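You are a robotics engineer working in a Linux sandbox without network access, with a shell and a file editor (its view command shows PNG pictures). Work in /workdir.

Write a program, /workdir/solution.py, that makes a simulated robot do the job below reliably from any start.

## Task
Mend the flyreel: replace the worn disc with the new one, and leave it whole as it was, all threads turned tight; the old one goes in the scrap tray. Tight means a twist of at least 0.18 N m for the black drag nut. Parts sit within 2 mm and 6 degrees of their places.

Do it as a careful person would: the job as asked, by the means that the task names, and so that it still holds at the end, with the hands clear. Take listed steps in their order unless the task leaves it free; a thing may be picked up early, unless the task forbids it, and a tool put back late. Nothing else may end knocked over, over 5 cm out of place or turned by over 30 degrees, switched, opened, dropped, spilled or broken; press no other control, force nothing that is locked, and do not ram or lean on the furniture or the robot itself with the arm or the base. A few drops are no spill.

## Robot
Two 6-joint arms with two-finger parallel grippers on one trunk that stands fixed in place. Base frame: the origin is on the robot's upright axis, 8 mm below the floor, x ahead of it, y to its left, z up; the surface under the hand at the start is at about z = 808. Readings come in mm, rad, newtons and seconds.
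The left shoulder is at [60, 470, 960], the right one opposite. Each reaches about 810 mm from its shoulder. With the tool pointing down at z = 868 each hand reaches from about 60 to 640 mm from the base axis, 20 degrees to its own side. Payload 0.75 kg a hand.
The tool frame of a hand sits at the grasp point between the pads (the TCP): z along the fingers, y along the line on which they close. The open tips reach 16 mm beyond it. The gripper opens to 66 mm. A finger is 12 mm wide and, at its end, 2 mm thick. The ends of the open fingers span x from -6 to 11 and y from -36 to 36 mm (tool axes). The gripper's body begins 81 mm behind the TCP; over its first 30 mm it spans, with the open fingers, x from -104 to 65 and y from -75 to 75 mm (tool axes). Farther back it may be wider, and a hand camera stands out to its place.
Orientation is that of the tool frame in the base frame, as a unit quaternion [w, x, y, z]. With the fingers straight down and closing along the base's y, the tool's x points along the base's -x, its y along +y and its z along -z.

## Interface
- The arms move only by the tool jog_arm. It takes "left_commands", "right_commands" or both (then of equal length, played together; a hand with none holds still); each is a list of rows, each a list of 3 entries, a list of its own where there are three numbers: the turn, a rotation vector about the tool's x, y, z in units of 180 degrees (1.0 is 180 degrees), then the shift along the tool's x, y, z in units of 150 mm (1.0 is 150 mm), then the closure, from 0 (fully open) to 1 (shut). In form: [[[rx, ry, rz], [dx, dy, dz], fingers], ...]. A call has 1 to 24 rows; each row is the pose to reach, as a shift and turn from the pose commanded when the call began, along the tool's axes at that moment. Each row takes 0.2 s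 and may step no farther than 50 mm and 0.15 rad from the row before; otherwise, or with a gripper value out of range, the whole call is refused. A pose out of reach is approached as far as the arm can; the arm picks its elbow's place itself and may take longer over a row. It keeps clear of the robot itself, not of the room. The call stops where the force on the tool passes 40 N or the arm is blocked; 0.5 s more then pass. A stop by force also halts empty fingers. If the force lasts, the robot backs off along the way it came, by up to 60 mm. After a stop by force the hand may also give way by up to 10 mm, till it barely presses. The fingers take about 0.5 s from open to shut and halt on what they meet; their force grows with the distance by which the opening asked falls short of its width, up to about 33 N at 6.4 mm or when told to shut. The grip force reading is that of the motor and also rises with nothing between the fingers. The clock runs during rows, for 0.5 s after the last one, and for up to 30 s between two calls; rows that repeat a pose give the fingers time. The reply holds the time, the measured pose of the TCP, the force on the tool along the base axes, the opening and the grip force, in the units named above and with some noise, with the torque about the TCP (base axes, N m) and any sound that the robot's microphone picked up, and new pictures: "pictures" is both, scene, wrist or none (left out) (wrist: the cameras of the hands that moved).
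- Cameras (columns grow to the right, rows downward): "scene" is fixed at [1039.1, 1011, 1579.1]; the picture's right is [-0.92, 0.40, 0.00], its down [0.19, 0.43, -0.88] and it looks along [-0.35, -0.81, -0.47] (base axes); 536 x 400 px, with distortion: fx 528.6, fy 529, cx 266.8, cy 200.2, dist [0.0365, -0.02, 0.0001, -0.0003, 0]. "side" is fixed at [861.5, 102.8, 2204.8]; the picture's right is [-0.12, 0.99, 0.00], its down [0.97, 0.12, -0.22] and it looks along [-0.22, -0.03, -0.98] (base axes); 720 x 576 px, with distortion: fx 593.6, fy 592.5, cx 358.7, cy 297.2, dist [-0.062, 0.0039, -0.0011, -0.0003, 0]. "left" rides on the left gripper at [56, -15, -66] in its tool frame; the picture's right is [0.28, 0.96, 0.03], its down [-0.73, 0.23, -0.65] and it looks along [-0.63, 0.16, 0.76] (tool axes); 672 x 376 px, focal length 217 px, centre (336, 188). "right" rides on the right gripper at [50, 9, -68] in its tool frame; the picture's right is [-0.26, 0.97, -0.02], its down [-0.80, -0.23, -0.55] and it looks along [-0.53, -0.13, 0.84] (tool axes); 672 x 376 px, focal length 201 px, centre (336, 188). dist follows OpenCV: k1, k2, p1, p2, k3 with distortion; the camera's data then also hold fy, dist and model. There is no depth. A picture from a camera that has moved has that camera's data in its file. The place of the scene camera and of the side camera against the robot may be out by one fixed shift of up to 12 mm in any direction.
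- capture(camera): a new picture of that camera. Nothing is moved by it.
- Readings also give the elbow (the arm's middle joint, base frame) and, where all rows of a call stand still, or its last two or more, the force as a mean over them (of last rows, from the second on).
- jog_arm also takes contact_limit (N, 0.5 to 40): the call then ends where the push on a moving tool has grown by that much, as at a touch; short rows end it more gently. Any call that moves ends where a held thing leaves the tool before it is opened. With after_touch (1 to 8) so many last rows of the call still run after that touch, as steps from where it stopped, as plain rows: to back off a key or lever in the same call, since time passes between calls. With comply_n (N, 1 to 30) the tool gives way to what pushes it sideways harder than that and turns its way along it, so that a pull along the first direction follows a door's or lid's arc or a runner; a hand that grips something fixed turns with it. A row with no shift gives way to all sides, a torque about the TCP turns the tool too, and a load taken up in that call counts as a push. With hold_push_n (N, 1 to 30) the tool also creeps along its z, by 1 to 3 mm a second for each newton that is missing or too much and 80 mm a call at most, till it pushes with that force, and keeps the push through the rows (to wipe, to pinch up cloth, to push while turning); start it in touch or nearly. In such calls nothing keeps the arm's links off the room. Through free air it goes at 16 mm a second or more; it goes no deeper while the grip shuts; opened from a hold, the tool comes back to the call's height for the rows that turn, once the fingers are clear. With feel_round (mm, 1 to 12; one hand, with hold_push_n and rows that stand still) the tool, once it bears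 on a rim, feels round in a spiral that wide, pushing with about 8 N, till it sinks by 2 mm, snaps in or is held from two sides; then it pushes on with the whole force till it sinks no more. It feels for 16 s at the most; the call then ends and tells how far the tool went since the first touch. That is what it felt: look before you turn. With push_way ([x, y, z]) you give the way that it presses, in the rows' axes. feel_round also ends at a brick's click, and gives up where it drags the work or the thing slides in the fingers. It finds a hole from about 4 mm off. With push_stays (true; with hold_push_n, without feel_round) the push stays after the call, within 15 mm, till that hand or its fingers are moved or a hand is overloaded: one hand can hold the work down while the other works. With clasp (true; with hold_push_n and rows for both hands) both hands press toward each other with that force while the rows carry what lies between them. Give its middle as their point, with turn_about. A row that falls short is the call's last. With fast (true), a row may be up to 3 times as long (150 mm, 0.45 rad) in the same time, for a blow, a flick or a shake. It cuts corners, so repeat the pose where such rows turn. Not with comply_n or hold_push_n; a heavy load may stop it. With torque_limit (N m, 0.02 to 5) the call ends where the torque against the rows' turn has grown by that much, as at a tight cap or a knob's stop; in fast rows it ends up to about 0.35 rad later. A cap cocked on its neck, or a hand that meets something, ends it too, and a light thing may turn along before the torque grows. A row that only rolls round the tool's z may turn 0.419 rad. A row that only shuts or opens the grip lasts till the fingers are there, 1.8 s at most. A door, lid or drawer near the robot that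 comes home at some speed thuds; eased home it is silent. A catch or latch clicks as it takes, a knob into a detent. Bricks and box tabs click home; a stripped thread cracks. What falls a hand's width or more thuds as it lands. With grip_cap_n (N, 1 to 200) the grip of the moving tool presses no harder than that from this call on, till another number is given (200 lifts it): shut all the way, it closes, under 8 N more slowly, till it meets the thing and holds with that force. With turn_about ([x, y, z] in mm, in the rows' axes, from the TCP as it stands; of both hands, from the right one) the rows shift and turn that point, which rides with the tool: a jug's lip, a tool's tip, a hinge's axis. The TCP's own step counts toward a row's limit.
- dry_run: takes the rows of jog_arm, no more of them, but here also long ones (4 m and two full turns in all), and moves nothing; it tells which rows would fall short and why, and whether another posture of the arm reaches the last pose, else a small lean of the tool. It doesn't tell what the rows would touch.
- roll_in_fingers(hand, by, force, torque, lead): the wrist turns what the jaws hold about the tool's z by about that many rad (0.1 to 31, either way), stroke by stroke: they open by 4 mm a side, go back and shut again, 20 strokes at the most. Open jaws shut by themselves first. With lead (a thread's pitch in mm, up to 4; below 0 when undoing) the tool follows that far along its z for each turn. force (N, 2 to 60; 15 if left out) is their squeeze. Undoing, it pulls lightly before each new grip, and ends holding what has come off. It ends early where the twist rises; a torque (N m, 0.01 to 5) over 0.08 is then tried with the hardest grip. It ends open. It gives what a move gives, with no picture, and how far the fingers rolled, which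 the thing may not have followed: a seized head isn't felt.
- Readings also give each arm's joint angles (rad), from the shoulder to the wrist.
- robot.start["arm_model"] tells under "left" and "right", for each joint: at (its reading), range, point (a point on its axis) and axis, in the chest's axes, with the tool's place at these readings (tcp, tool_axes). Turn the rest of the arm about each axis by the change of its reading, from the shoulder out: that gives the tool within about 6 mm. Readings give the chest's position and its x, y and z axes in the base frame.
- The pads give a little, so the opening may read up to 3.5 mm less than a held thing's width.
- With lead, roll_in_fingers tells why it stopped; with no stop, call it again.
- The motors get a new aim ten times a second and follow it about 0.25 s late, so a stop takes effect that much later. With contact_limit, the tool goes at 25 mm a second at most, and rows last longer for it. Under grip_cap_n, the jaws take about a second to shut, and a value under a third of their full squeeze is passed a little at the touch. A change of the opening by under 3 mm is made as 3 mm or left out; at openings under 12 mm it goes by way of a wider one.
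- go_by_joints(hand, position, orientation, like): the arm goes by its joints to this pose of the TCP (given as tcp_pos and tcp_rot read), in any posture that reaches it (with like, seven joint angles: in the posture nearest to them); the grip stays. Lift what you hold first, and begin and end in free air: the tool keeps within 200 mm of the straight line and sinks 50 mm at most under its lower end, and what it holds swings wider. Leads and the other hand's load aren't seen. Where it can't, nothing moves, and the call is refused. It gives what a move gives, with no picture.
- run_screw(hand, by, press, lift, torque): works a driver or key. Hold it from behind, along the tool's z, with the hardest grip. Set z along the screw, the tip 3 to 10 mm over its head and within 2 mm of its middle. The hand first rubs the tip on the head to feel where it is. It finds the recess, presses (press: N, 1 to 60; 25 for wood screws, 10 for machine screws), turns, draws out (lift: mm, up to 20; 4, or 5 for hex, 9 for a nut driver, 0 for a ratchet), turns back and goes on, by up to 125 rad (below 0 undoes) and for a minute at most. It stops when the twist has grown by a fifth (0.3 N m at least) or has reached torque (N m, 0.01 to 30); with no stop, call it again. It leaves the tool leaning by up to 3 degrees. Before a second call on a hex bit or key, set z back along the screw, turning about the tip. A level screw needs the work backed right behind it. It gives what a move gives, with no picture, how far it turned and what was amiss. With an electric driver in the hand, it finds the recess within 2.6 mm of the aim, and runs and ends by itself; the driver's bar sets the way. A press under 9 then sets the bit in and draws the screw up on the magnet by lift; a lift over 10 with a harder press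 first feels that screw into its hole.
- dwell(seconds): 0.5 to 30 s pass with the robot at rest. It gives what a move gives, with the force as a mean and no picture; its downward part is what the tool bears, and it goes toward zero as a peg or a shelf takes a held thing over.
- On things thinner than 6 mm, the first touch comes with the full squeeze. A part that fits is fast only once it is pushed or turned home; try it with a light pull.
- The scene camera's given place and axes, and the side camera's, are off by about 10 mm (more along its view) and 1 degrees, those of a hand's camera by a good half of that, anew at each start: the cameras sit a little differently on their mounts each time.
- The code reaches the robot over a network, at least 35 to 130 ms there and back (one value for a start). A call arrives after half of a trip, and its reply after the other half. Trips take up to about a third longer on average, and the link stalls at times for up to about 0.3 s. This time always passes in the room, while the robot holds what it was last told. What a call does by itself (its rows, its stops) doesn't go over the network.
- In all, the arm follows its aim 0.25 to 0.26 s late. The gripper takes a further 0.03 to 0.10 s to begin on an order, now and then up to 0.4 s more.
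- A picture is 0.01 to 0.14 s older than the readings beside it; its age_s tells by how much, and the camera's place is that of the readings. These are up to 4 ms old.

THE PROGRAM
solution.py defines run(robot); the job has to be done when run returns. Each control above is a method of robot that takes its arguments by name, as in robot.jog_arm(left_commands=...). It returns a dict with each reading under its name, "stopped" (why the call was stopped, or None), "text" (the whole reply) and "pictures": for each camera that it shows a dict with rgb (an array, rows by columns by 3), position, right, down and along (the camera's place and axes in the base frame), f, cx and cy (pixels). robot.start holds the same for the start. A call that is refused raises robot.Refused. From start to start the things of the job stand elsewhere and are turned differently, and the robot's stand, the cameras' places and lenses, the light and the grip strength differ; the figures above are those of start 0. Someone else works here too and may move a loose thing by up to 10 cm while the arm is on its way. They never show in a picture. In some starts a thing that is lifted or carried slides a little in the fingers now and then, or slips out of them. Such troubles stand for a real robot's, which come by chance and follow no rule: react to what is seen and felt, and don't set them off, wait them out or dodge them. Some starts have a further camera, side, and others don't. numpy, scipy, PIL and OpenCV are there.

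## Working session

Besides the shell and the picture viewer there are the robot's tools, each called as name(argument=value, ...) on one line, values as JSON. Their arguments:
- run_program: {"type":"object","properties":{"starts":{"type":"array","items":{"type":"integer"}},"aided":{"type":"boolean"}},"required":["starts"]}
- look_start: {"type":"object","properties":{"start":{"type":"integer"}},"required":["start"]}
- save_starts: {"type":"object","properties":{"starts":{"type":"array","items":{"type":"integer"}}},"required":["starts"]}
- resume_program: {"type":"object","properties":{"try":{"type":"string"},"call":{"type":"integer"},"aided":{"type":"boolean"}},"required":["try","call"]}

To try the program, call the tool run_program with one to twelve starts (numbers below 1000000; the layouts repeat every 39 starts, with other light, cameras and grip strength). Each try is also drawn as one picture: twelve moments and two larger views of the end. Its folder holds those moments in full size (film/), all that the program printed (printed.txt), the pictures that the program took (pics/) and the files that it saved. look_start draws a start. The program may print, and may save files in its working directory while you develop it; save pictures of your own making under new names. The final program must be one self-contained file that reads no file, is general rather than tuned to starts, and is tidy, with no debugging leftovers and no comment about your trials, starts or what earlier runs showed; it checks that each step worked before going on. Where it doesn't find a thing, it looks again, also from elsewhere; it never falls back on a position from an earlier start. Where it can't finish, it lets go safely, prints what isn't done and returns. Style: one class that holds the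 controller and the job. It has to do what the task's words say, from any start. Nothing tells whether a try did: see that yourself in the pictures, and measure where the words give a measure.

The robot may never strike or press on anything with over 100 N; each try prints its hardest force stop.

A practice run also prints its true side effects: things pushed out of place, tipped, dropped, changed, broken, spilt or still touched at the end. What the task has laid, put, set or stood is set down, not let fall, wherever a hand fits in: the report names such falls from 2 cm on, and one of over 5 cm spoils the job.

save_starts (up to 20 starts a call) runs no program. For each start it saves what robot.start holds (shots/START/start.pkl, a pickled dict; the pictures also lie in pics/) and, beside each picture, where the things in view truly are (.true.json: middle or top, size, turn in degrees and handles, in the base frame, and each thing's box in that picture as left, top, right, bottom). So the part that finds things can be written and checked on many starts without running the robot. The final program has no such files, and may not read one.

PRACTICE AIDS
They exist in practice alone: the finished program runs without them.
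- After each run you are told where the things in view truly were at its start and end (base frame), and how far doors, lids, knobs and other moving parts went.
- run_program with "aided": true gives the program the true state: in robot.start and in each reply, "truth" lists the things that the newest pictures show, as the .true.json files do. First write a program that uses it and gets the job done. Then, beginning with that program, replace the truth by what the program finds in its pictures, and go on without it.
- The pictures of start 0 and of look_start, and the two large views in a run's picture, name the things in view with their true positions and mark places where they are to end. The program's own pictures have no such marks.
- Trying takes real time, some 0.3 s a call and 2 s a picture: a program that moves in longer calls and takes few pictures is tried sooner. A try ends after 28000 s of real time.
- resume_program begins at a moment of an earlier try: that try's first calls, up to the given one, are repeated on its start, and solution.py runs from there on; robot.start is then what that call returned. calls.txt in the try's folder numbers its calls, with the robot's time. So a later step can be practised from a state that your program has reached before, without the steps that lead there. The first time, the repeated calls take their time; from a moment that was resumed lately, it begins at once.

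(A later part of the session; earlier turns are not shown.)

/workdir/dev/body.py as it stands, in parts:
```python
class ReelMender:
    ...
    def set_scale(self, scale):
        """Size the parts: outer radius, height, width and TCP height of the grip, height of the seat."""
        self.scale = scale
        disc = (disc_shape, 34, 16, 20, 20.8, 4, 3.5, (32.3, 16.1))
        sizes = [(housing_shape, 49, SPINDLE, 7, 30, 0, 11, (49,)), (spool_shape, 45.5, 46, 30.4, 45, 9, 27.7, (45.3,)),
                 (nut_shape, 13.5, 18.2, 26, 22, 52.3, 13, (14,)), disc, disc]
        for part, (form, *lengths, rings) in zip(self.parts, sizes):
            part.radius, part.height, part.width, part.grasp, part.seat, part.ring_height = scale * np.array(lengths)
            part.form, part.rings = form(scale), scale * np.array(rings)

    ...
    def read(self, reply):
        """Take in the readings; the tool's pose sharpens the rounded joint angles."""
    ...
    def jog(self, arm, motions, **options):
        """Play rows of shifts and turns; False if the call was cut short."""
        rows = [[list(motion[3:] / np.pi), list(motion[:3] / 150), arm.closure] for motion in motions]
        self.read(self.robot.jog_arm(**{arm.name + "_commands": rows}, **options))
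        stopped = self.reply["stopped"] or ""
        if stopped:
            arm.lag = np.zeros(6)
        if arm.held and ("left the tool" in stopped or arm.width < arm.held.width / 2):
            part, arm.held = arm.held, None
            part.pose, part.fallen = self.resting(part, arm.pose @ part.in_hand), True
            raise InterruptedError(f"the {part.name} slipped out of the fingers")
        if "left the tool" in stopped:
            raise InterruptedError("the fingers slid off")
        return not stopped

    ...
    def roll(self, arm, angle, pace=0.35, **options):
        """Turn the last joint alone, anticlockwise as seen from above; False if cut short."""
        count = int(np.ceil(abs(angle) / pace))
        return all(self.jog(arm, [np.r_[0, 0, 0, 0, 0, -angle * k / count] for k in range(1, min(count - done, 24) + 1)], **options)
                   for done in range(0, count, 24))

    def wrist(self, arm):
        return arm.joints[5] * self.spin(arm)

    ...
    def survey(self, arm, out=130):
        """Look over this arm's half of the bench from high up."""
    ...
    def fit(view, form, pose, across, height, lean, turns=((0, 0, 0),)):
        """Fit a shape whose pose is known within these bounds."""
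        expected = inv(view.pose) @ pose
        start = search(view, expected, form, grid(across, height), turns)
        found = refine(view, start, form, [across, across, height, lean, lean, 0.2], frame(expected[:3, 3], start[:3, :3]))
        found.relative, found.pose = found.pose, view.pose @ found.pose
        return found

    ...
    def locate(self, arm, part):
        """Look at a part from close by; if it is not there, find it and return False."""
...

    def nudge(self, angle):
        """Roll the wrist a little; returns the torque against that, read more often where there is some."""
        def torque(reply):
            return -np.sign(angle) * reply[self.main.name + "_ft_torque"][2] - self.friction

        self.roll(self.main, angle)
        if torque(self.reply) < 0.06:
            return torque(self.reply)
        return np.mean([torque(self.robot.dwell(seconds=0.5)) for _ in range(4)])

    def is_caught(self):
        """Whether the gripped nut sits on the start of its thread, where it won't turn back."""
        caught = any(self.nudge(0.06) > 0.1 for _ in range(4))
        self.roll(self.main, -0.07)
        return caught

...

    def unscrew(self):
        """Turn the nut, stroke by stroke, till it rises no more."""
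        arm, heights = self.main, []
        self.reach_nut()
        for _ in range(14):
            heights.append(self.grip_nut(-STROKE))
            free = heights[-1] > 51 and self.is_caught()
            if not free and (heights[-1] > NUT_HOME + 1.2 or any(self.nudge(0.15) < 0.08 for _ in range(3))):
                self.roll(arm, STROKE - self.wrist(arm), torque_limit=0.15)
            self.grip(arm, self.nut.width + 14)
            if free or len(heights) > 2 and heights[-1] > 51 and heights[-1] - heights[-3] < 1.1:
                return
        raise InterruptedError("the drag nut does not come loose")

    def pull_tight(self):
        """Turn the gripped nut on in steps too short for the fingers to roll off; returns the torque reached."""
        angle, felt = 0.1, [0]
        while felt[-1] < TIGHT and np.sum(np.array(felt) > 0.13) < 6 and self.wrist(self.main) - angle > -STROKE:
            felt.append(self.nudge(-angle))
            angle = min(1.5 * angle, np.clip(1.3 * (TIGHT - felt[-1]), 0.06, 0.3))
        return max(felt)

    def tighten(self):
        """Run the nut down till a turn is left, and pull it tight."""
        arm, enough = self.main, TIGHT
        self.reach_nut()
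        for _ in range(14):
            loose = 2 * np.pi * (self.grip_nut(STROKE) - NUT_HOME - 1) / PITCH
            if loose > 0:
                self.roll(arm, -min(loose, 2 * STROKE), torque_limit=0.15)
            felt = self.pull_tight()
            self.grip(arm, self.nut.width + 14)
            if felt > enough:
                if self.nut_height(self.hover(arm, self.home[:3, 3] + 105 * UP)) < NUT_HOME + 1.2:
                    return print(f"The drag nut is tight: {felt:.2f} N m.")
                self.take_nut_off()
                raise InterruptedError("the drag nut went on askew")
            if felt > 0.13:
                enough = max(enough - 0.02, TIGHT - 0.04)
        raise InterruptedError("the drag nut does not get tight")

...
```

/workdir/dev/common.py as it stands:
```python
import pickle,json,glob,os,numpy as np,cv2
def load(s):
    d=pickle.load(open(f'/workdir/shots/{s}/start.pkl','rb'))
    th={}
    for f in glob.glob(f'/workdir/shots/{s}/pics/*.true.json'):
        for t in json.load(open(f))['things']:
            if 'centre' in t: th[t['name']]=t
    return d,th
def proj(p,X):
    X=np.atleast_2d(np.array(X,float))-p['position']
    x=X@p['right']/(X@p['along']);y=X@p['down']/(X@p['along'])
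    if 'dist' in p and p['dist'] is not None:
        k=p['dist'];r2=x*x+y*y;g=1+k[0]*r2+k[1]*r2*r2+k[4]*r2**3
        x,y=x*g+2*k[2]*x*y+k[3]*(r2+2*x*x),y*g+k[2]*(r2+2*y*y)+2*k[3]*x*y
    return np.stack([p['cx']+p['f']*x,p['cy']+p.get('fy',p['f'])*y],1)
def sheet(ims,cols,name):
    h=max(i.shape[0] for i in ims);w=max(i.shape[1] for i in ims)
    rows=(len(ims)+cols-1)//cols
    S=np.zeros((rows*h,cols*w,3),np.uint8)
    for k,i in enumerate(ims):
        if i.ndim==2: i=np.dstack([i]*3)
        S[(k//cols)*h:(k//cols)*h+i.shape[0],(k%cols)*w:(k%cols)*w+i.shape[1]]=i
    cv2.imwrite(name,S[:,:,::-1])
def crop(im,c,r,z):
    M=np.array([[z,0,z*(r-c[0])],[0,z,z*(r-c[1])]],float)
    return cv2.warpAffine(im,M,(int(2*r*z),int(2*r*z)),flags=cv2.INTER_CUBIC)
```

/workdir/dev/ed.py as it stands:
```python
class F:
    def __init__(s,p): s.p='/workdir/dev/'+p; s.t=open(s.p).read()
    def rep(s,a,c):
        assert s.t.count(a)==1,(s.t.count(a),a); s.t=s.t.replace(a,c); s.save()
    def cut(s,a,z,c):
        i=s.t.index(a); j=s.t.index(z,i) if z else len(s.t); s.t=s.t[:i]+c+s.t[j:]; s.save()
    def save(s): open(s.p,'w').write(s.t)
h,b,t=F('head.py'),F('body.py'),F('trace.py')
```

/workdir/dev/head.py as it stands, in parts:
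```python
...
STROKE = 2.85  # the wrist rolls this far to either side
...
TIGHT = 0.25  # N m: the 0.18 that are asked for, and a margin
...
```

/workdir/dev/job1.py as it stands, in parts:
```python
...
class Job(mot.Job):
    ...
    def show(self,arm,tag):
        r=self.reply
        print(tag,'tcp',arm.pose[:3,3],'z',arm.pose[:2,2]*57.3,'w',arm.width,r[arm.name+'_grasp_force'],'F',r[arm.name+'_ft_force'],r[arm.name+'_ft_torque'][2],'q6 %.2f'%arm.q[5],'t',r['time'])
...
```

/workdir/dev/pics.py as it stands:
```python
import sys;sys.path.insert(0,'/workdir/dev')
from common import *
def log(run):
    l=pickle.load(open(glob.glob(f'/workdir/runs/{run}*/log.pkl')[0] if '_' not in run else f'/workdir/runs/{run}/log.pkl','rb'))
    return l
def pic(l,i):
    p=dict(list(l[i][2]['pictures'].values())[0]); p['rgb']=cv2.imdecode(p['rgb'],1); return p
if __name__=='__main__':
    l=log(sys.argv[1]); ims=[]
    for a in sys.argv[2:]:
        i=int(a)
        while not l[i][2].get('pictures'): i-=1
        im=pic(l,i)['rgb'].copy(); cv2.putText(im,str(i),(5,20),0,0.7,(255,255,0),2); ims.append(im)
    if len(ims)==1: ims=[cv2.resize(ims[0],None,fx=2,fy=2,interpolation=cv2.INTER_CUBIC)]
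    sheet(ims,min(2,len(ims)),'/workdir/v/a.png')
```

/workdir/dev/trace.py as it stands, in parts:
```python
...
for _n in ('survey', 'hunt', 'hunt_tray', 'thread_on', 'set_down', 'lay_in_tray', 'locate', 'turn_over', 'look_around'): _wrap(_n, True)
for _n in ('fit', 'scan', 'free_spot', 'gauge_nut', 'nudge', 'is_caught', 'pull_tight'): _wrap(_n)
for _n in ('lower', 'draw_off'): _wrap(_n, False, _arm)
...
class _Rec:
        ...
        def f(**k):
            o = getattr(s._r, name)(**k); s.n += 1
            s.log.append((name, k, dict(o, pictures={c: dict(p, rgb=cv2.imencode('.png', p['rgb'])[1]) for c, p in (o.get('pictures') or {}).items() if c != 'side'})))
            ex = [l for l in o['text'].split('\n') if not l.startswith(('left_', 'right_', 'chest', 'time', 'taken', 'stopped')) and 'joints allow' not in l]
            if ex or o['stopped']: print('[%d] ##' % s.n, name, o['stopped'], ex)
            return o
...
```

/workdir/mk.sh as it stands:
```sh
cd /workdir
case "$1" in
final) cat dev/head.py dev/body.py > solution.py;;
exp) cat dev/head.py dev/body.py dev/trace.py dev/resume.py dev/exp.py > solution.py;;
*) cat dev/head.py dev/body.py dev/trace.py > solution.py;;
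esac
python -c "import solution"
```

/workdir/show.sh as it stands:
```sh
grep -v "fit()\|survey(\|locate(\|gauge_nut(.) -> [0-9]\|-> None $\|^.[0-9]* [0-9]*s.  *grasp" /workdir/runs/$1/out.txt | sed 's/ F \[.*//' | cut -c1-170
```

resume_program(try="027_start0", call=514, aided=true)

```text
start 0: the program ran to its end; ended at 857 s after 247 calls; force stops 0; side effects: fly nut is still touched; picture: runs/028_start0/film.png
truly, at the start (base frame, mm): new disc middle [408.0, -153.0, 817.0], turned -52.0 degrees; gold fly spool middle [427.0, 38.0, 846.0], turned -2.0 degrees; black drag nut middle [427.0, 38.0, 872.0], turned -47.0 degrees; scrap tray top [395.0, 160.0, 812.0], turned -93.0 degrees; scrap tray middle [395.0, 160.0, 820.0], turned -93.0 degrees; fly reel frame middle [434.0, 38.0, 843.0], turned 178.0 degrees; pliers middle [576.0, 136.0, 816.0], turned -95.0 degrees; sponge middle [611.0, -90.0, 825.0]; reel clicker button middle [693.0, -19.0, 1028.0], slid to -0.0 (shut 0.0, open 12.0); marker pen middle [552.0, -389.0, 818.0], turned -88.0 degrees; driver battery middle [679.0, -337.0, 839.0], turned -97.0 degrees
truly, at the end (base frame, mm): gold fly spool middle [429.0, 37.0, 846.0], turned 1.0 degrees; black drag nut middle [429.0, 37.0, 871.0], turned -70.0 degrees; worn disc middle [392.0, 159.0, 821.0], turned -173.0 degrees; scrap tray top [395.0, 160.0, 812.0], turned -93.0 degrees; fly reel frame middle [436.0, 37.0, 843.0], turned -180.0 degrees; scrap tray middle [395.0, 160.0, 820.0], turned -93.0 degrees; pliers middle [576.0, 136.0, 816.0], turned -95.0 degrees; sponge middle [611.0, -90.0, 825.0]; reel clicker button middle [693.0, -19.0, 1028.0], slid to -0.0 (shut 0.0, open 12.0); star reel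 clamp middle [785.0, 68.0, 916.0], turned to 0.0 degrees (shut 0.0, open 90.0); wing reel clamp middle [779.0, -107.0, 908.0], turned to 0.0 degrees (shut 0.0, open 90.0); reel spool middle [790.0, -23.0, 985.0], turned to 0.0 degrees (shut 0.0, open 360.0); big game fishing reel middle [807.0, -23.0, 985.0], turned -92.0 degrees; brass hose clip middle [832.0, 127.0, 825.0], turned -55.0 degrees; power switch middle [590.0, -508.0, 899.0], turned to -0.0 degrees (shut 0.0, open 48.0); marker pen middle [552.0, -389.0, 818.0], turned -88.0 degrees
truly, parts that move: reel clicker button slides from 0 (shut) to 12 (open) mm: -0 at the start, -0 to -0 on the way, -0 at the end; power switch turns from 0 (shut) to 48 (open) degrees: -0 at the start, -0 to -0 on the way, -0 at the end; take-up switch turns from 0 (shut) to 48 (open) degrees: -0 at the start, -0 to -0 on the way, -0 at the end; star reel clamp turns from 0 (shut) to 90 (open) degrees: 0 at the start, 0 to 0 on the way, 0 at the end; reel spool turns from 0 (shut) to 360 (open) degrees: 0 at the start, 0 to 0 on the way, 0 at the end; wing reel clamp turns from 0 (shut) to 90 (open) degrees: 0 at the start, 0 to 0 on the way, 0 at the end; drive motor slides from 0 (shut) to 30 (open) mm: 0 at the start, 0 to 0 on the way, 0 at the end; driver trigger slides from 0 (shut) to 7 (open) mm: -0 at the start, -0 to -0 on the way, -0 at the end
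```

```bash
cd /workdir && sh show.sh 028_start0 | sed 's/new [^;]*; //; s/worn [^;]*; //; s/; tray.*//' | awk '/nudge/{printf "%s>%s ", $2, $4; next} {print}'
```

```text
[514 620s] tighten()
nudge(0.15)>-0.03 nudge(-0.15)>0.05 nudge(0.15)>0.01 nudge(-0.15)>0.03 nudge(0.15)>-0.03 nudge(-0.15)>-0.01 [538]  grip_nut(2.85) -> 48.58 at [430.3  36.6 883.9] w 25.2
nudge(-0.10)>0.04 nudge(-0.15)>0.05 nudge(-0.23)>0.05 nudge(-0.26)>0.02 nudge(-0.30)>0.04 nudge(-0.28)>0.02 nudge(-0.30)>0.04 nudge(-0.28)>0.03 nudge(-0.29)>0.03 nudge(-0.29)>0.05 nudge(-0.26)>0.06 nudge(-0.25)>0.03 nudge(-0.29)>0.01 nudge(-0.30)>0.02 nudge(-0.30)>0.04 nudge(-0.28)>0.05 nudge(-0.26)>0.05 nudge(-0.26)>0.05 nudge(-0.26)>0.06 nudge(-0.25)>0.04 nudge(-0.28)>0.03 [571]  pull_tight() -> 0.06 
[580]  grip_nut(2.85) -> 47.57 at [430.4  36.6 888.3] w 25.2
nudge(-0.10)>0.06 nudge(-0.15)>0.09 nudge(-0.21)>0.17 nudge(-0.10)>0.20 nudge(-0.06)>0.18 nudge(-0.09)>0.21 nudge(-0.06)>0.19 nudge(-0.08)>0.23 [620]  pull_tight() -> 0.23 
[627]  grip_nut(2.85) -> 47.64 at [431.7  38.  885.4] w 25.2
nudge(-0.10)>0.26 [632]  pull_tight() -> 0.26 
The drag nut is tight: 0.26 N m.
      TRUE spool 429,40,846 y-4 t0; nut 429,40,871 y-107 t0; frame 436,40,843 y175 t0
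nudge(0.15)>0.01 nudge(-0.15)>-0.00 nudge(0.15)>0.03 nudge(-0.15)>-0.00 nudge(0.15)>-0.02 nudge(-0.15)>0.03 [661] grip_nut(1.00) -> 47.97 at [430.8  37.6 885.3] w 25.2
      TRUE spool 429,39,846 y-2 t0; nut 429,39,871 y-106 t0; frame 436,39,843 y176 t0
nudge(-0.03)>0.22  [430.9  37.9 885.4] q6 0.99 w 25.2
      TRUE spool 429,39,846 y-3 t0; nut 429,39,871 y-107 t0; frame 436,39,843 y176 t0
nudge(-0.03)>0.23  [431.   38.4 885.5] q6 0.97 w 25.2
      TRUE spool 429,40,846 y-3 t0; nut 429,40,871 y-108 t0; frame 436,39,843 y175 t0
nudge(-0.03)>0.22  [431.2  38.8 885.3] q6 0.94 w 25.2
      TRUE spool 429,40,846 y-4 t0; nut 429,40,871 y-108 t0; frame 436,40,843 y175 t0
nudge(-0.03)>0.21  [431.3  38.8 885.3] q6 0.91 w 25.2
      TRUE spool 429,40,846 y-4 t0; nut 429,40,871 y-109 t0; frame 436,40,843 y175 t0
nudge(-0.03)>0.19  [431.5  39.  885.2] q6 0.87 w 25.2
      TRUE spool 429,40,846 y-4 t0; nut 429,40,871 y-110 t0; frame 436,40,843 y175 t0
nudge(-0.03)>0.23  [431.4  39.  885.2] q6 0.85 w 25.2
      TRUE spool 429,40,846 y-4 t0; nut 429,40,871 y-110 t0; frame 436,40,843 y175 t0
nudge(-0.03)>0.23  [431.1  39.2 885.3] q6 0.82 w 25.2
      TRUE spool 429,40,846 y-4 t0; nut 429,41,871 y-111 t0; frame 436,40,843 y175 t0
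nudge(-0.03)>0.26  [431.1  39.4 885.3] q6 0.79 w 25.2
      TRUE spool 429,40,846 y-4 t0; nut 429,41,871 y-112 t0; frame 436,40,843 y175 t0
[718] grip_nut(-1.00) -> 47.48 at [431.5  37.5 886.6] w 25.2
      TRUE spool 429,40,846 y-4 t0; nut 429,40,871 y-111 t0; frame 436,40,843 y175 t0
nudge(0.05)>0.09  [431.8  36.9 886.5] q6 -0.97 w 25.2
      TRUE spool 429,39,846 y-2 t0; nut 429,40,871 y-109 t0; frame 436,39,843 y177 t0
nudge(0.15)>0.16  [432.1  35.7 886.2] q6 -0.83 w 25.2
      TRUE spool 429,38,846 y0 t0; nut 429,38,871 y-107 t0; frame 436,38,843 y179 t0
nudge(0.15)>0.24  [432.3  34.3 886. ] q6 -0.69 w 25.2
      TRUE spool 429,37,846 y1 t0; nut 429,37,871 y-105 t0; frame 436,37,843 y180 t0
nudge(0.15)>0.18  [432.3  34.1 886. ] q6 -0.53 w 25.2
      TRUE spool 429,37,846 y1 t0; nut 429,37,871 y-96 t0; frame 436,37,843 y-180 t0
nudge(0.15)>0.14  [432.5  34.2 886. ] q6 -0.38 w 25.2
      TRUE spool 429,37,846 y1 t0; nut 429,37,871 y-88 t0; frame 436,37,843 y-180 t0
nudge(0.15)>0.10  [432.6  34.2 886. ] q6 -0.22 w 25.2
      TRUE spool 429,37,846 y1 t0; nut 429,37,871 y-79 t0; frame 436,37,843 y-180 t0
nudge(0.15)>0.07  [432.7  34.4 885.9] q6 -0.06 w 25.2
      TRUE spool 429,37,846 y1 t0; nut 429,37,871 y-70 t0; frame 436,37,843 y-180 t0
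```

```bash
cd /workdir && for r in 015 017 018 019 020; do echo == $r; ls runs/${r}_start0 | tr '\n' ' '; cat runs/${r}_start0/out.txt runs/${r}_start0/printed.txt 2>/dev/null | wc -l; done; tail -n 22 runs/020_start0/out.txt | cut -c1-200; python - <<'E'
import sys;sys.path.insert(0,'/workdir/dev')
from pics import *
l=log('028');s=''
for i in list(range(581,633))+list(range(662,762)):
    n,k,r=l[i]
    if n=='capture': continue
    s+=('\n%d q6 %.3f: '%(i,r['left_joint angles'][6]) if n!='dwell' else '')+' %.2f(%.3f)'%(r['left_ft_torque'][2],r['left_joint angles'][6])
print('\n'.join(x for x in s.split('\n') if len(x)>40))
E
```

```text
== 015
calls.txt film film.png log.pkl out.txt pics printed.txt solution.py 44
== 017
calls.txt film film.png log.pkl out.txt pics printed.txt solution.py 147
== 018
calls.txt film film.png log.pkl out.txt pics printed.txt solution.py 92
== 019
calls.txt film film.png log.pkl out.txt pics printed.txt solution.py 105
== 020
calls.txt film film.png log.pkl out.txt pics printed.txt solution.py 41
1.871 0.19 25.2 [430.4  40.4 882.7] 
1.826 0.18 25.2 [430.4  40.3 882.7] [(71.0, 0), (174.0, 0)]
1.778 0.22 25.2 [430.4  40.3 882.7] 
1.730 0.27 25.2 [430.4  40.3 882.7] [(66.0, 0), (174.0, 0)]
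1.688 0.3 25.2 [430.5  40.3 882.5] 
1.637 0.34 25.2 [430.6  40.3 882.6] [(60.0, 0), (174.0, 0)]
1.593 0.37 25.2 [430.6  40.4 882.6] 
1.539 0.36 25.2 [430.5  40.  882.5] [(57.0, 0), (174.0, 0)]
1.489 0.29 25.2 [430.   40.2 882.3] 
1.433 0.28 25.2 [429.5  40.3 882.5] [(57.0, 0), (174.0, 0)]
1.381 0.26 25.2 [429.5  40.2 882.4] 
1.342 0.33 25.2 [429.6  40.2 882.4] [(56.0, 0), (174.0, 0)]
1.292 0.4 25.2 [429.6  40.2 882.4] 
1.246 0.4 25.2 [429.6  40.2 882.4] [(53.0, 0), (174.0, 0)]
1.201 0.46 25.2 [429.6  40.2 882.4] 
1.154 0.45 25.2 [429.4  40.1 882.4] [(49.0, 0), (174.0, 0)]
1.103 0.51 25.2 [429.4  40.1 882.4] 
1.054 0.46 25.2 [429.   40.1 882.4] [(46.0, 0), (174.0, 0)]
1.000 0.46 25.2 [428.4  39.9 882.3] 
0.932 0.2 25.2 [427.7  39.9 882.4] [(46.0, 0), (174.0, 0)]
0.883 0.24 24.8 [427.3  40.1 882.5] 
0.836 0.3 24.8 [427.7  39.9 883.6] [(46.0, 1), (174.0, 1)]
581 q6 2.758:  0.08(2.758) 0.11(2.758) 0.07(2.756) 0.04(2.756) 0.04(2.756)
586 q6 2.606:  0.13(2.606) 0.08(2.604) 0.09(2.604) 0.10(2.604) 0.10(2.604)
591 q6 2.409:  0.21(2.409) 0.22(2.405) 0.20(2.402) 0.14(2.400) 0.15(2.398)
596 q6 2.320:  0.29(2.320) 0.23(2.314) 0.25(2.311) 0.18(2.307) 0.16(2.306)
601 q6 2.250:  0.21(2.250) 0.18(2.248) 0.21(2.244) 0.17(2.243) 0.16(2.241)
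606 q6 2.162:  0.32(2.162) 0.26(2.157) 0.25(2.154) 0.19(2.152) 0.17(2.149)
611 q6 2.101:  0.29(2.101) 0.26(2.094) 0.19(2.093) 0.16(2.089) 0.15(2.087)
616 q6 2.026:  0.39(2.026) 0.29(2.014) 0.22(2.011) 0.22(2.009) 0.22(2.007)
628 q6 2.794:  0.30(2.794) 0.28(2.789) 0.28(2.787) 0.26(2.786) 0.24(2.784)
663 q6 0.993:  0.24(0.993) 0.29(0.990) 0.21(0.988) 0.21(0.986) 0.19(0.984)
669 q6 0.969:  0.32(0.969) 0.26(0.962) 0.22(0.960) 0.25(0.956) 0.22(0.955)
675 q6 0.939:  0.30(0.939) 0.26(0.935) 0.25(0.934) 0.23(0.932) 0.19(0.930)
681 q6 0.911:  0.30(0.911) 0.28(0.906) 0.24(0.904) 0.18(0.901) 0.18(0.899)
687 q6 0.874:  0.27(0.874) 0.26(0.869) 0.20(0.867) 0.17(0.866) 0.17(0.864)
693 q6 0.846:  0.29(0.846) 0.27(0.843) 0.25(0.841) 0.22(0.840) 0.22(0.838)
699 q6 0.820:  0.24(0.820) 0.27(0.815) 0.25(0.813) 0.23(0.810) 0.21(0.810)
705 q6 0.794:  0.35(0.794) 0.33(0.791) 0.27(0.787) 0.26(0.785) 0.23(0.784)
720 q6 -0.970:  -0.17(-0.970) -0.10(-0.965) -0.09(-0.963) -0.14(-0.962) -0.07(-0.960)
726 q6 -0.831:  -0.22(-0.831) -0.24(-0.824) -0.16(-0.820) -0.14(-0.819) -0.15(-0.817)
732 q6 -0.693:  -0.36(-0.693) -0.28(-0.686) -0.28(-0.682) -0.21(-0.679) -0.22(-0.675)
738 q6 -0.532:  -0.26(-0.532) -0.23(-0.529) -0.23(-0.525) -0.17(-0.522) -0.14(-0.520)
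744 q6 -0.377:  -0.21(-0.377) -0.17(-0.374) -0.19(-0.372) -0.13(-0.370) -0.12(-0.370)
750 q6 -0.222:  -0.12(-0.222) -0.13(-0.220) -0.10(-0.218) -0.08(-0.218) -0.11(-0.216)
756 q6 -0.063:  -0.08(-0.063) -0.08(-0.061) -0.10(-0.061) -0.07(-0.059) -0.05(-0.059)
```

```bash
cd /workdir/dev && python - <<'E'
from ed import *
b.cut("    def nudge(self","    def is_caught",'''    def nudge(self, angle):
        """Roll the wrist a little; returns the torque against that."""
        self.roll(self.main, angle)
        return -np.sign(angle) * self.reply[self.main.name + "_ft_torque"][2] - self.friction

''')
b.rep("self.nudge(0.06) > 0.1 for","self.nudge(0.06) > 0.12 for")
b.rep("any(self.nudge(0.15) < 0.08 for _ in range(3))","self.loosen()")
b.rep('''    def unscrew(self):''','''    def loosen(self):
        """Ease the gripped nut back in short steps; True once it turns lightly."""
        felt = [self.nudge(0.15)]
        for _ in range(6):
            felt.append(self.nudge(0.15))
            if max(felt[-2:]) < 0.1 or len(felt) > 3 and min(felt[-3:]) > 0.27:
                break
        return max(felt[-2:]) < 0.1

    def unscrew(self):''')
b.cut("        angle, felt = 0.1, [0]","    def tighten",'''        angle, felt = 0.1, np.zeros(2)
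        while felt[-2:].mean() < TIGHT and (felt > 0.13).sum() < 7 and self.wrist(self.main) - angle > -STROKE:
            felt = np.r_[felt, self.nudge(-angle)]
            angle = min(1.5 * angle, np.clip(1.3 * (TIGHT - felt[-1]), 0.06, 0.3))
        return (felt[1:] + felt[:-1]).max() / 2

''')
b.rep("(nut_shape, 13.5, 18.2, 26, 22,","(nut_shape, 13.5, 18.2, 26, 21,")
b.rep('''        arm.lag = np.zeros(6)
        self.jog(arm, [slack])
        arm.held, arm.closure = None, float(np.clip(1 - width / 66, 0, 1))
        self.jog(arm, [np.zeros(6)] * 2)
''','''        arm.lag = np.zeros(6)
        self.jog(arm, [slack])
        arm.held, arm.closure = None, float(np.clip(1 - width / 66, 0, 1))
        self.jog(arm, [np.zeros(6)])
''')
t.rep("'nudge', ","'nudge', 'loosen', ")
E
cd ..; sh mk.sh; cat > dev/sum.py <<'E'
import sys,re,glob
for d in sorted(glob.glob('/workdir/runs/%s*'%sys.argv[1])):
    L=open(d+'/out.txt').read().split('\n');T='\n'.join(L)
    f=lambda p:re.findall(p,T)
    print('==',d.split('/')[-1],f(r'calibrate\(left\) -> None (scale \S+ spool \[.*?\])')[-1:],'real',f(r'real (\d+)'),'calls',f(r'\n\[(\d+)')[-1])
    print('  nut',' '.join('%.1f'%float(x) for x in f(r'grip_nut\(\S+\) -> (\S+)')),'| grasps',' '.join('%s:%s%s'%(a[0],p.split()[0 if 'disc' in p else -1],l[1:]) for a,p,l in f(r'grasp\((\w+), ([\w ]+), (\S+)\) ->')))
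    for i,x in enumerate(L):
        if '!!!' in x or '##' in x or x.startswith(('Given','The ','While','Traceback')) or 'look_around' in x: print('  ',re.sub(r'InterruptedError|; the commanded.*?one','',x)[:170])
E
```

```text
(no output)
```

run_program(starts=[1,2,3,14,17,24], aided=true)

```text
start 1: the program ran to its end; ended at 629 s after 557 calls; force stops 0; side effects: none; picture: runs/029_start1/film.png
truly, at the start (base frame, mm): new disc middle [355.0, -112.0, 810.0], turned -166.0 degrees; gold fly spool middle [417.0, 81.0, 839.0], turned 3.0 degrees; black drag nut middle [417.0, 81.0, 863.0], turned -177.0 degrees; scrap tray top [415.0, 206.0, 806.0], turned -93.0 degrees; fly reel frame middle [424.0, 82.0, 836.0], turned -177.0 degrees; scrap tray middle [415.0, 206.0, 814.0], turned -93.0 degrees; sponge middle [613.0, -19.0, 821.0]; reel clicker button middle [687.0, 49.0, 1022.0], slid to -0.0 (shut 0.0, open 12.0); pliers middle [573.0, 181.0, 810.0], turned -80.0 degrees; marker pen middle [542.0, -340.0, 811.0], turned -91.0 degrees
truly, at the end (base frame, mm): gold fly spool middle [419.0, 84.0, 839.0], turned 1.0 degrees; black drag nut middle [419.0, 84.0, 863.0], turned 38.0 degrees; worn disc middle [412.0, 207.0, 814.0], turned -164.0 degrees; scrap tray top [415.0, 206.0, 806.0], turned -93.0 degrees; scrap tray middle [415.0, 206.0, 814.0], turned -93.0 degrees; marker pen middle [542.0, -340.0, 811.0], turned -91.0 degrees
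truly, parts that move: reel clicker button slides from 0 (shut) to 12 (open) mm: -0 at the start, -0 to -0 on the way, -0 at the end; power switch turns from 0 (shut) to 48 (open) degrees: -0 at the start, -0 to -0 on the way, -0 at the end; reel spool turns from 0 (shut) to 360 (open) degrees: 0 at the start, 0 to 0 on the way, 0 at the end; star reel clamp turns from 0 (shut) to 90 (open) degrees: 0 at the start, 0 to 0 on the way, 0 at the end; wing reel clamp turns from 0 (shut) to 90 (open) degrees: 0 at the start, 0 to 0 on the way, 0 at the end; drive motor slides from 0 (shut) to 30 (open) mm: 0 at the start, 0 to 0 on the way, 0 at the end

start 2: the program ran to its end; ended at 1008 s after 1012 calls; force stops 0; side effects: none; picture: runs/029_start2/film.png
truly, at the start (base frame, mm): new disc middle [497.0, -141.0, 804.0], turned 103.0 degrees; gold fly spool middle [476.0, 91.0, 834.0], turned 2.0 degrees; black drag nut middle [476.0, 91.0, 861.0], turned -28.0 degrees; scrap tray top [432.0, 230.0, 799.0], turned -75.0 degrees; scrap tray middle [432.0, 230.0, 807.0], turned -75.0 degrees; fly reel frame middle [483.0, 91.0, 831.0], turned -178.0 degrees; pliers middle [622.0, 211.0, 803.0], turned -93.0 degrees; marker pen middle [583.0, -285.0, 805.0], turned -30.0 degrees
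truly, at the end (base frame, mm): gold fly spool middle [474.0, 91.0, 834.0], turned 2.0 degrees; black drag nut middle [374.0, 86.0, 805.0], turned 97.0 degrees; worn disc middle [432.0, 229.0, 808.0], turned -168.0 degrees; scrap tray top [432.0, 230.0, 799.0], turned -75.0 degrees; scrap tray middle [432.0, 230.0, 807.0], turned -75.0 degrees
truly, parts that move: reel clicker button slides from 0 (shut) to 12 (open) mm: -0 at the start, -0 to -0 on the way, -0 at the end; reel spool turns from 0 (shut) to 360 (open) degrees: 0 at the start, 0 to 0 on the way, 0 at the end; star reel clamp turns from 0 (shut) to 90 (open) degrees: 0 at the start, 0 to 0 on the way, 0 at the end; wing reel clamp turns from 0 (shut) to 90 (open) degrees: 0 at the start, 0 to 0 on the way, 0 at the end; drag preset knob turns from 0 (shut) to 240 (open) degrees: 120 at the start, 120 to 120 on the way, 120 at the end; power switch turns from 0 (shut) to 48 (open) degrees: -0 at the start, -0 to -0 on the way, -0 at the end; driver trigger slides from 0 (shut) to 7 (open) mm: -0 at the start, -0 to -0 on the way, -0 at the end; drive motor slides from 0 (shut) to 30 (open) mm: 0 at the start, 0 to 0 on the way, 0 at the end

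start 3: the program ran to its end; ended at 571 s after 474 calls; force stops 0; side effects: none; picture: runs/029_start3/film.png
truly, at the start (base frame, mm): new disc middle [393.0, -224.0, 801.0], turned -91.0 degrees; gold fly spool middle [399.0, -71.0, 832.0], turned -2.0 degrees; black drag nut middle [399.0, -71.0, 859.0], turned 82.0 degrees; scrap tray top [416.0, 88.0, 797.0], turned -96.0 degrees; scrap tray middle [416.0, 88.0, 804.0], turned -96.0 degrees; fly reel frame middle [407.0, -71.0, 828.0], turned 178.0 degrees; pliers middle [584.0, 33.0, 801.0], turned -84.0 degrees; reel clicker button middle [667.0, -126.0, 1012.0], slid to -0.0 (shut 0.0, open 12.0); sponge middle [573.0, -201.0, 809.0]; marker pen middle [480.0, -470.0, 802.0], turned -75.0 degrees; reel spool middle [764.0, -129.0, 970.0], turned to 0.0 degrees (shut 0.0, open 360.0); star reel clamp middle [758.0, -38.0, 900.0], turned to 0.0 degrees (shut 0.0, open 90.0); big game fishing reel middle [781.0, -129.0, 969.0], turned -92.0 degrees; wing reel clamp middle [753.0, -213.0, 892.0], turned to 0.0 degrees (shut 0.0, open 90.0)
truly, at the end (base frame, mm): gold fly spool middle [400.0, -70.0, 832.0], turned -4.0 degrees; black drag nut middle [400.0, -70.0, 858.0], turned 136.0 degrees; worn disc middle [417.0, 87.0, 805.0], turned -171.0 degrees; scrap tray top [416.0, 88.0, 797.0], turned -96.0 degrees; marker pen middle [480.0, -470.0, 802.0], turned -75.0 degrees; power switch middle [568.0, -616.0, 883.0], turned to -0.0 degrees (shut 0.0, open 48.0)
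truly, parts that move: reel clicker button slides from 0 (shut) to 12 (open) mm: -0 at the start, -0 to -0 on the way, -0 at the end; reel spool turns from 0 (shut) to 360 (open) degrees: 0 at the start, 0 to 0 on the way, 0 at the end; star reel clamp turns from 0 (shut) to 90 (open) degrees: 0 at the start, 0 to 0 on the way, 0 at the end; wing reel clamp turns from 0 (shut) to 90 (open) degrees: 0 at the start, 0 to 0 on the way, 0 at the end; power switch turns from 0 (shut) to 48 (open) degrees: -0 at the start, -0 to -0 on the way, -0 at the end; drive motor slides from 0 (shut) to 30 (open) mm: 0 at the start, 0 to 0 on the way, 0 at the end

start 14: the program ran to its end; ended at 610 s after 527 calls; force stops 0; side effects: none; picture: runs/029_start14/film.png
truly, at the start (base frame, mm): new disc middle [379.0, -188.0, 817.0], turned 168.0 degrees; gold fly spool middle [427.0, -11.0, 847.0], turned 10.0 degrees; black drag nut middle [427.0, -11.0, 871.0], turned -11.0 degrees; scrap tray top [396.0, 120.0, 813.0], turned -73.0 degrees; scrap tray middle [396.0, 120.0, 821.0], turned -73.0 degrees; fly reel frame middle [434.0, -10.0, 843.0], turned -170.0 degrees; pliers middle [562.0, 134.0, 817.0], turned -96.0 degrees; sponge middle [636.0, -103.0, 826.0]; marker pen middle [556.0, -362.0, 819.0], turned -126.0 degrees; reel clicker button middle [704.0, -28.0, 1029.0], slid to -0.0 (shut 0.0, open 12.0)
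truly, at the end (base frame, mm): gold fly spool middle [427.0, -11.0, 847.0], turned 10.0 degrees; black drag nut middle [439.0, 26.0, 859.0], turned 138.0 degrees; worn disc middle [394.0, 115.0, 821.0], turned -167.0 degrees; scrap tray top [396.0, 120.0, 813.0], turned -73.0 degrees; scrap tray middle [396.0, 120.0, 821.0], turned -73.0 degrees; marker pen middle [556.0, -362.0, 819.0], turned -126.0 degrees
truly, parts that move: reel clicker button slides from 0 (shut) to 12 (open) mm: -0 at the start, -0 to -0 on the way, -0 at the end; star reel clamp turns from 0 (shut) to 90 (open) degrees: 0 at the start, 0 to 0 on the way, 0 at the end; reel spool turns from 0 (shut) to 360 (open) degrees: 0 at the start, 0 to 0 on the way, 0 at the end; wing reel clamp turns from 0 (shut) to 90 (open) degrees: 0 at the start, 0 to 0 on the way, 0 at the end; drive motor slides from 0 (shut) to 30 (open) mm: 0 at the start, 0 to 0 on the way, 0 at the end

start 17: the program ran to its end; ended at 750 s after 677 calls; force stops 0; side effects: none; picture: runs/029_start17/film.png
truly, at the start (base frame, mm): new disc middle [513.0, -303.0, 808.0], turned -118.0 degrees; gold fly spool middle [435.0, -91.0, 839.0], turned -5.0 degrees; black drag nut middle [435.0, -91.0, 865.0], turned 126.0 degrees; scrap tray top [351.0, -199.0, 803.0], turned 80.0 degrees; fly reel frame middle [442.0, -91.0, 835.0], turned 175.0 degrees; scrap tray middle [351.0, -199.0, 811.0], turned 80.0 degrees; marker pen middle [476.0, -491.0, 808.0], turned -120.0 degrees; pliers middle [606.0, -27.0, 807.0], turned -90.0 degrees; reel clicker button middle [699.0, -160.0, 1019.0], slid to -0.0 (shut 0.0, open 12.0)
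truly, at the end (base frame, mm): new disc middle [435.0, -90.0, 818.0], turned -95.0 degrees; gold fly spool middle [435.0, -90.0, 839.0], turned -7.0 degrees; black drag nut middle [435.0, -90.0, 865.0], turned -119.0 degrees; worn disc middle [351.0, -199.0, 812.0], turned 172.0 degrees; scrap tray top [351.0, -199.0, 803.0], turned 80.0 degrees; scrap tray middle [351.0, -199.0, 811.0], turned 80.0 degrees; marker pen middle [476.0, -491.0, 808.0], turned -120.0 degrees
truly, parts that move: reel clicker button slides from 0 (shut) to 12 (open) mm: -0 at the start, -0 to -0 on the way, -0 at the end; reel spool turns from 0 (shut) to 360 (open) degrees: 0 at the start, 0 to 0 on the way, 0 at the end; star reel clamp turns from 0 (shut) to 90 (open) degrees: 0 at the start, 0 to 0 on the way, 0 at the end; wing reel clamp turns from 0 (shut) to 90 (open) degrees: 0 at the start, 0 to 0 on the way, 0 at the end; drive motor slides from 0 (shut) to 30 (open) mm: 0 at the start, 0 to 0 on the way, 0 at the end; driver trigger slides from 0 (shut) to 7 (open) mm: -0 at the start, -0 to -0 on the way, -0 at the end; driver chuck turns from 0 (shut) to 360 (open) degrees: -0 at the start, -0 to -0 on the way, -0 at the end

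start 24: the program ran to its end; ended at 598 s after 526 calls; force stops 0; side effects: none; picture: runs/029_start24/film.png
truly, at the start (base frame, mm): new disc middle [436.0, -179.0, 809.0], turned 41.0 degrees; gold fly spool middle [429.0, 11.0, 839.0], turned 7.0 degrees; black drag nut middle [429.0, 11.0, 865.0], turned -116.0 degrees; scrap tray top [402.0, 146.0, 805.0], turned -82.0 degrees; scrap tray middle [402.0, 146.0, 813.0], turned -82.0 degrees; fly reel frame middle [436.0, 12.0, 836.0], turned -173.0 degrees; pliers middle [563.0, 124.0, 809.0], turned -91.0 degrees; sponge middle [641.0, -78.0, 817.0]; marker pen middle [579.0, -405.0, 810.0], turned -85.0 degrees; reel clicker button middle [701.0, -3.0, 1020.0], slid to -0.0 (shut 0.0, open 12.0); driver battery middle [738.0, -320.0, 832.0], turned -88.0 degrees; star reel clamp middle [779.0, 97.0, 909.0], turned to 0.0 degrees (shut 0.0, open 90.0)
truly, at the end (base frame, mm): gold fly spool middle [431.0, 10.0, 839.0], turned 11.0 degrees; black drag nut middle [431.0, 10.0, 864.0], turned 34.0 degrees; worn disc middle [404.0, 145.0, 813.0], turned -164.0 degrees; scrap tray top [402.0, 146.0, 805.0], turned -82.0 degrees; scrap tray middle [402.0, 146.0, 813.0], turned -82.0 degrees; marker pen middle [579.0, -405.0, 810.0], turned -85.0 degrees
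truly, parts that move: reel clicker button slides from 0 (shut) to 12 (open) mm: -0 at the start, -0 to -0 on the way, -0 at the end; star reel clamp turns from 0 (shut) to 90 (open) degrees: 0 at the start, 0 to 0 on the way, 0 at the end; reel spool turns from 0 (shut) to 360 (open) degrees: 0 at the start, 0 to 0 on the way, 0 at the end; wing reel clamp turns from 0 (shut) to 90 (open) degrees: 0 at the start, 0 to 0 on the way, 0 at the end; power switch turns from 0 (shut) to 48 (open) degrees: -0 at the start, -0 to -0 on the way, -0 at the end; driver trigger slides from 0 (shut) to 7 (open) mm: -0 at the start, -0 to -0 on the way, -0 at the end
```

```bash
cd /workdir; python dev/sum.py 029
```

```text
== 029_start1 ['scale 0.976 spool [419.4  87.3 817.8]'] real ['765'] calls 555
  nut 47.6 48.2 48.8 49.9 50.7 51.6 52.8 53.7 53.8 53.9 53.1 51.9 51.4 50.4 49.8 48.6 47.9 | grasps l:nut.00 l:spool.00 l:worn.00 r:new.00 l:new.18 l:spool.00 l:nut.00
   [293 358s]   look_around(right, [ 346.9 -105.9  828.9])
   The drag nut is tight: 0.27 N m.
   The reel is mended.
== 029_start14 ['scale 0.975 spool [426.   -9.4 824.7]'] real ['669'] calls 523
  nut 47.5 48.0 49.1 49.9 50.7 51.8 51.6 52.7 54.2 | grasps r:nut.05 r:spool.10 l:worn.15 r:new.08 r:spool.11 r:nut.03
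   [192]  draw_off(right) !!! ('the reel came up with the drag nut')
   [252 319s]    look_around(right, [426.5 -15.2 873.2])
   [259]  grip_nut(-2.85) !!! ('the drag nut was not seen on the spindle')
   [494 552s]  look_around(right, [426.6  -8.4 865.4])
   [522]   survey(left, 20) !!! Refused('row 20 steps farther than a row can; nothing moved')
   Given up: row 20 steps farther than a row can; nothing moved. Not done: put the drag nut back and tighten it
== 029_start17 ['scale 1.051 spool [436.1 -91.1 815.5]'] real ['914'] calls 674
  nut 48.4 49.3 50.1 50.8 51.7 52.7 53.3 53.3 52.7 51.8 51.1 50.1 49.4 48.4 47.8 | grasps r:nut.00 r:spool.23 r:worn.00 r:new.00 r:new.00 r:new.00 r:new.00 r:new.00 r:spool.26 r:nut.00
   The drag nut is tight: 0.28 N m.
   The reel is mended.
== 029_start2 ['scale 1.028 spool [472.2  89.1 808.3]'] real ['1335'] calls 1009
  nut 48.9 49.5 50.6 51.1 52.1 52.6 52.8 | grasps l:nut.00 l:spool.00 l:worn.00 r:new.00 l:new.00 l:spool.00 l:nut.00 l:nut.00 l:nut.00 l:nut.00 l:nut.00 l:nut.00
   [489]  thread_on(left) !!! ('the drag nut does not go onto the spindle')
   [588]  thread_on(left) !!! ('the drag nut does not go onto the spindle')
   [688]  thread_on(left) !!! ('the drag nut does not go onto the spindle')
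   [791]  thread_on(left) !!! ('the drag nut does not go onto the spindle')
   [901]  thread_on(left) !!! ('the drag nut does not go onto the spindle')
   [1000]  thread_on(left) !!! ('the drag nut does not go onto the spindle')
   Given up: the same step went wrong again and again. Not done: put the drag nut back and tighten it
== 029_start24 ['scale 1.012 spool [433.5  11.1 817.8]'] real ['713'] calls 524
  nut 48.5 49.3 50.2 51.0 51.7 51.9 52.5 51.6 50.8 50.7 48.6 48.0 | grasps l:nut.04 l:spool.13 l:worn.09 r:new.18 l:spool.12 l:nut.04
   [363 425s]   look_around(left, [308.4  73.7 802.3])
   The drag nut is tight: 0.30 N m.
   The reel is mended.
== 029_start3 ['scale 1.045 spool [402.6 -69.4 810.4]'] real ['701'] calls 471
  nut 49.4 50.1 51.1 52.2 52.9 52.5 52.6 51.8 51.0 50.1 49.3 48.5 | grasps r:nut.00 r:spool.00 l:worn.32 r:new.00 r:spool.00 r:nut.00
   The drag nut is tight: 0.31 N m.
   The reel is mended.
```

```bash
cd /workdir && cat > show.sh <<'E'
# show.sh run from to [all]
awk -v a=$2 -v b=$3 '/^\[/{n=substr($1,2)+0} n>=a && n<=b' /workdir/runs/$1/out.txt | if [ -n "$4" ]; then cat; else grep -v "fit()\|survey(\|locate(\|-> None $\|^.[0-9]* [0-9]*s.  *grasp"; fi | sed 's/ F \[[^]]*\]//; s/InterruptedError//; s/  */ /g' | awk '/nudge/{printf "%s ", $4; next} {print}' | cut -c1-170
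E
sh show.sh 029_start14 136 260 | sed 's/new [^;]*; //; s/; tray.*//'| grep -v "gauge_nut(.) -> [0-9]"; echo; sh show.sh 029_start14 450 523 | sed 's/new [^;]*; //; s/; tray.*//'
```

```text
[136] grip_nut(-2.85) -> 51.78 at [425.7 -9.1 881.6] w 24.2 lean [0.7 1.1]
0.01 0.01 0.01 0.03 [141] is_caught() -> False 
[151] grip_nut(-2.85) -> 51.62 at [427. -8.4 884.1] w 24.4 lean [1.1 1.6]
0.05 -0.01 0.01 0.01 [156] is_caught() -> False 
 TRUE spool 429,-8,847 y4 t0; nut 430,-9,876 y114 t0; frame 437,-8,843 y-177 t0
[160 223s] carry(drag nut, bench)
[171] free_spot(drag nut, ..) -> [324. -28. 810.] 
[185] grasp(right, drag nut, 0.05) -> None w 24.4 in hand [-1.5 -0.5 20. ]
[190] lower(right, [424.1 -11.1 884.8]) -> 0.75 at [426.1 -10.1 885.5] w 24.2
[192] draw_off(right) !!! ('the reel came up with the drag nut')
 TRUE spool 428,-11,847 y5 t0; nut 428,-11,876 y114 t0; frame 435,-11,843 y-176 t0
Trouble: the reel came up with the drag nut
[193 257s] empty_hand()
 TRUE spool 428,-11,847 y5 t0; nut 428,-11,876 y114 t0; frame 435,-11,843 y-176 t0
[194 257s] unscrew()
[217] grip_nut(-2.85) -> 52.69 at [425.9 -8.3 885.4] w 24.6 lean [0.9 1.1]
-0.01 0.00 0.03 0.01 [222] is_caught() -> False 
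[236] grip_nut(-2.85) -> 54.23 at [425.5 -12.1 894.2] w 24.9 lean [0.6 0.8]
0.02 0.03 0.00 0.06 [241] is_caught() -> False 
[246] gauge_nut(.) -> nan 
[252 319s] look_around(right, [426.5 -15.2 873.2])
[259] scan(.., drag nut, 809.96) -> [299.2 -51. 809.7] 
[259] grip_nut(-2.85) !!! ('the drag nut was not seen on the spindle')
 TRUE spool 429,-16,847 y9 t0; nut 298,-55,818 y-173 t180; frame 436,-15,843 y-169 t0
Trouble: the drag nut was not seen on the spindle
[260 327s] empty_hand()
 TRUE spool 429,-16,847 y9 t0; nut 298,-55,818 y-173 t180; frame 436,-15,843 y-169 t0

0.02 -0.02 -0.02 -0.01 [454] is_caught() -> False 
[457] draw_off(right) -> None at [424.7 -10.7 908.7] w 24.6
[458] check_hold(right) -> . [-2. -0.5 26.6] [-2.7 0.8]
[463] lower(right, [423.5 -11.7 893.4], 4) -> -1.36 at [421. -13.1 892. ] w 24.6
[464] gauge_nut(.) -> 47.62 
0.02 0.02 0.03 0.03 [469] is_caught() -> False 
[472] draw_off(right) -> None at [426.4 -12.9 905.2] w 24.6
[473] check_hold(right) -> . [-1.5 -0.6 26.9] [-2.7 0.8]
[480] lower(right, [425.7 -10.2 893.8], 4) -> -0.73 at [425. -10.5 893.1] w 24.6
[481] gauge_nut(.) -> 53.52 
0.00 0.01 -0.01 0.00 [486] is_caught() -> False 
 TRUE spool 427,-11,847 y10 t0; nut 439,26,859 y138 t0; worn 394,115,821 y-167 t0; frame 434,-12,843 y177 t0
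[494 552s] look_around(right, [426.6 -8.4 865.4])
[501 561s] hunt(drag nut)
 TRUE spool 427,-11,847 y10 t0; nut 439,26,859 y138 t0; worn 394,115,821 y-167 t0; frame 434,-12,843 y177 t0
Given up: row 20 steps farther than a row can; nothing moved. Not done: put the drag nut back and tighten it
[523 601s] empty_hand()
 TRUE spool 427,-11,847 y10 t0; nut 439,26,859 y138 t0; worn 394,115,821 y-167 t0; frame 434,-12,843 y177 t0
real 669.0741336345673 cpu 18.107851424
```

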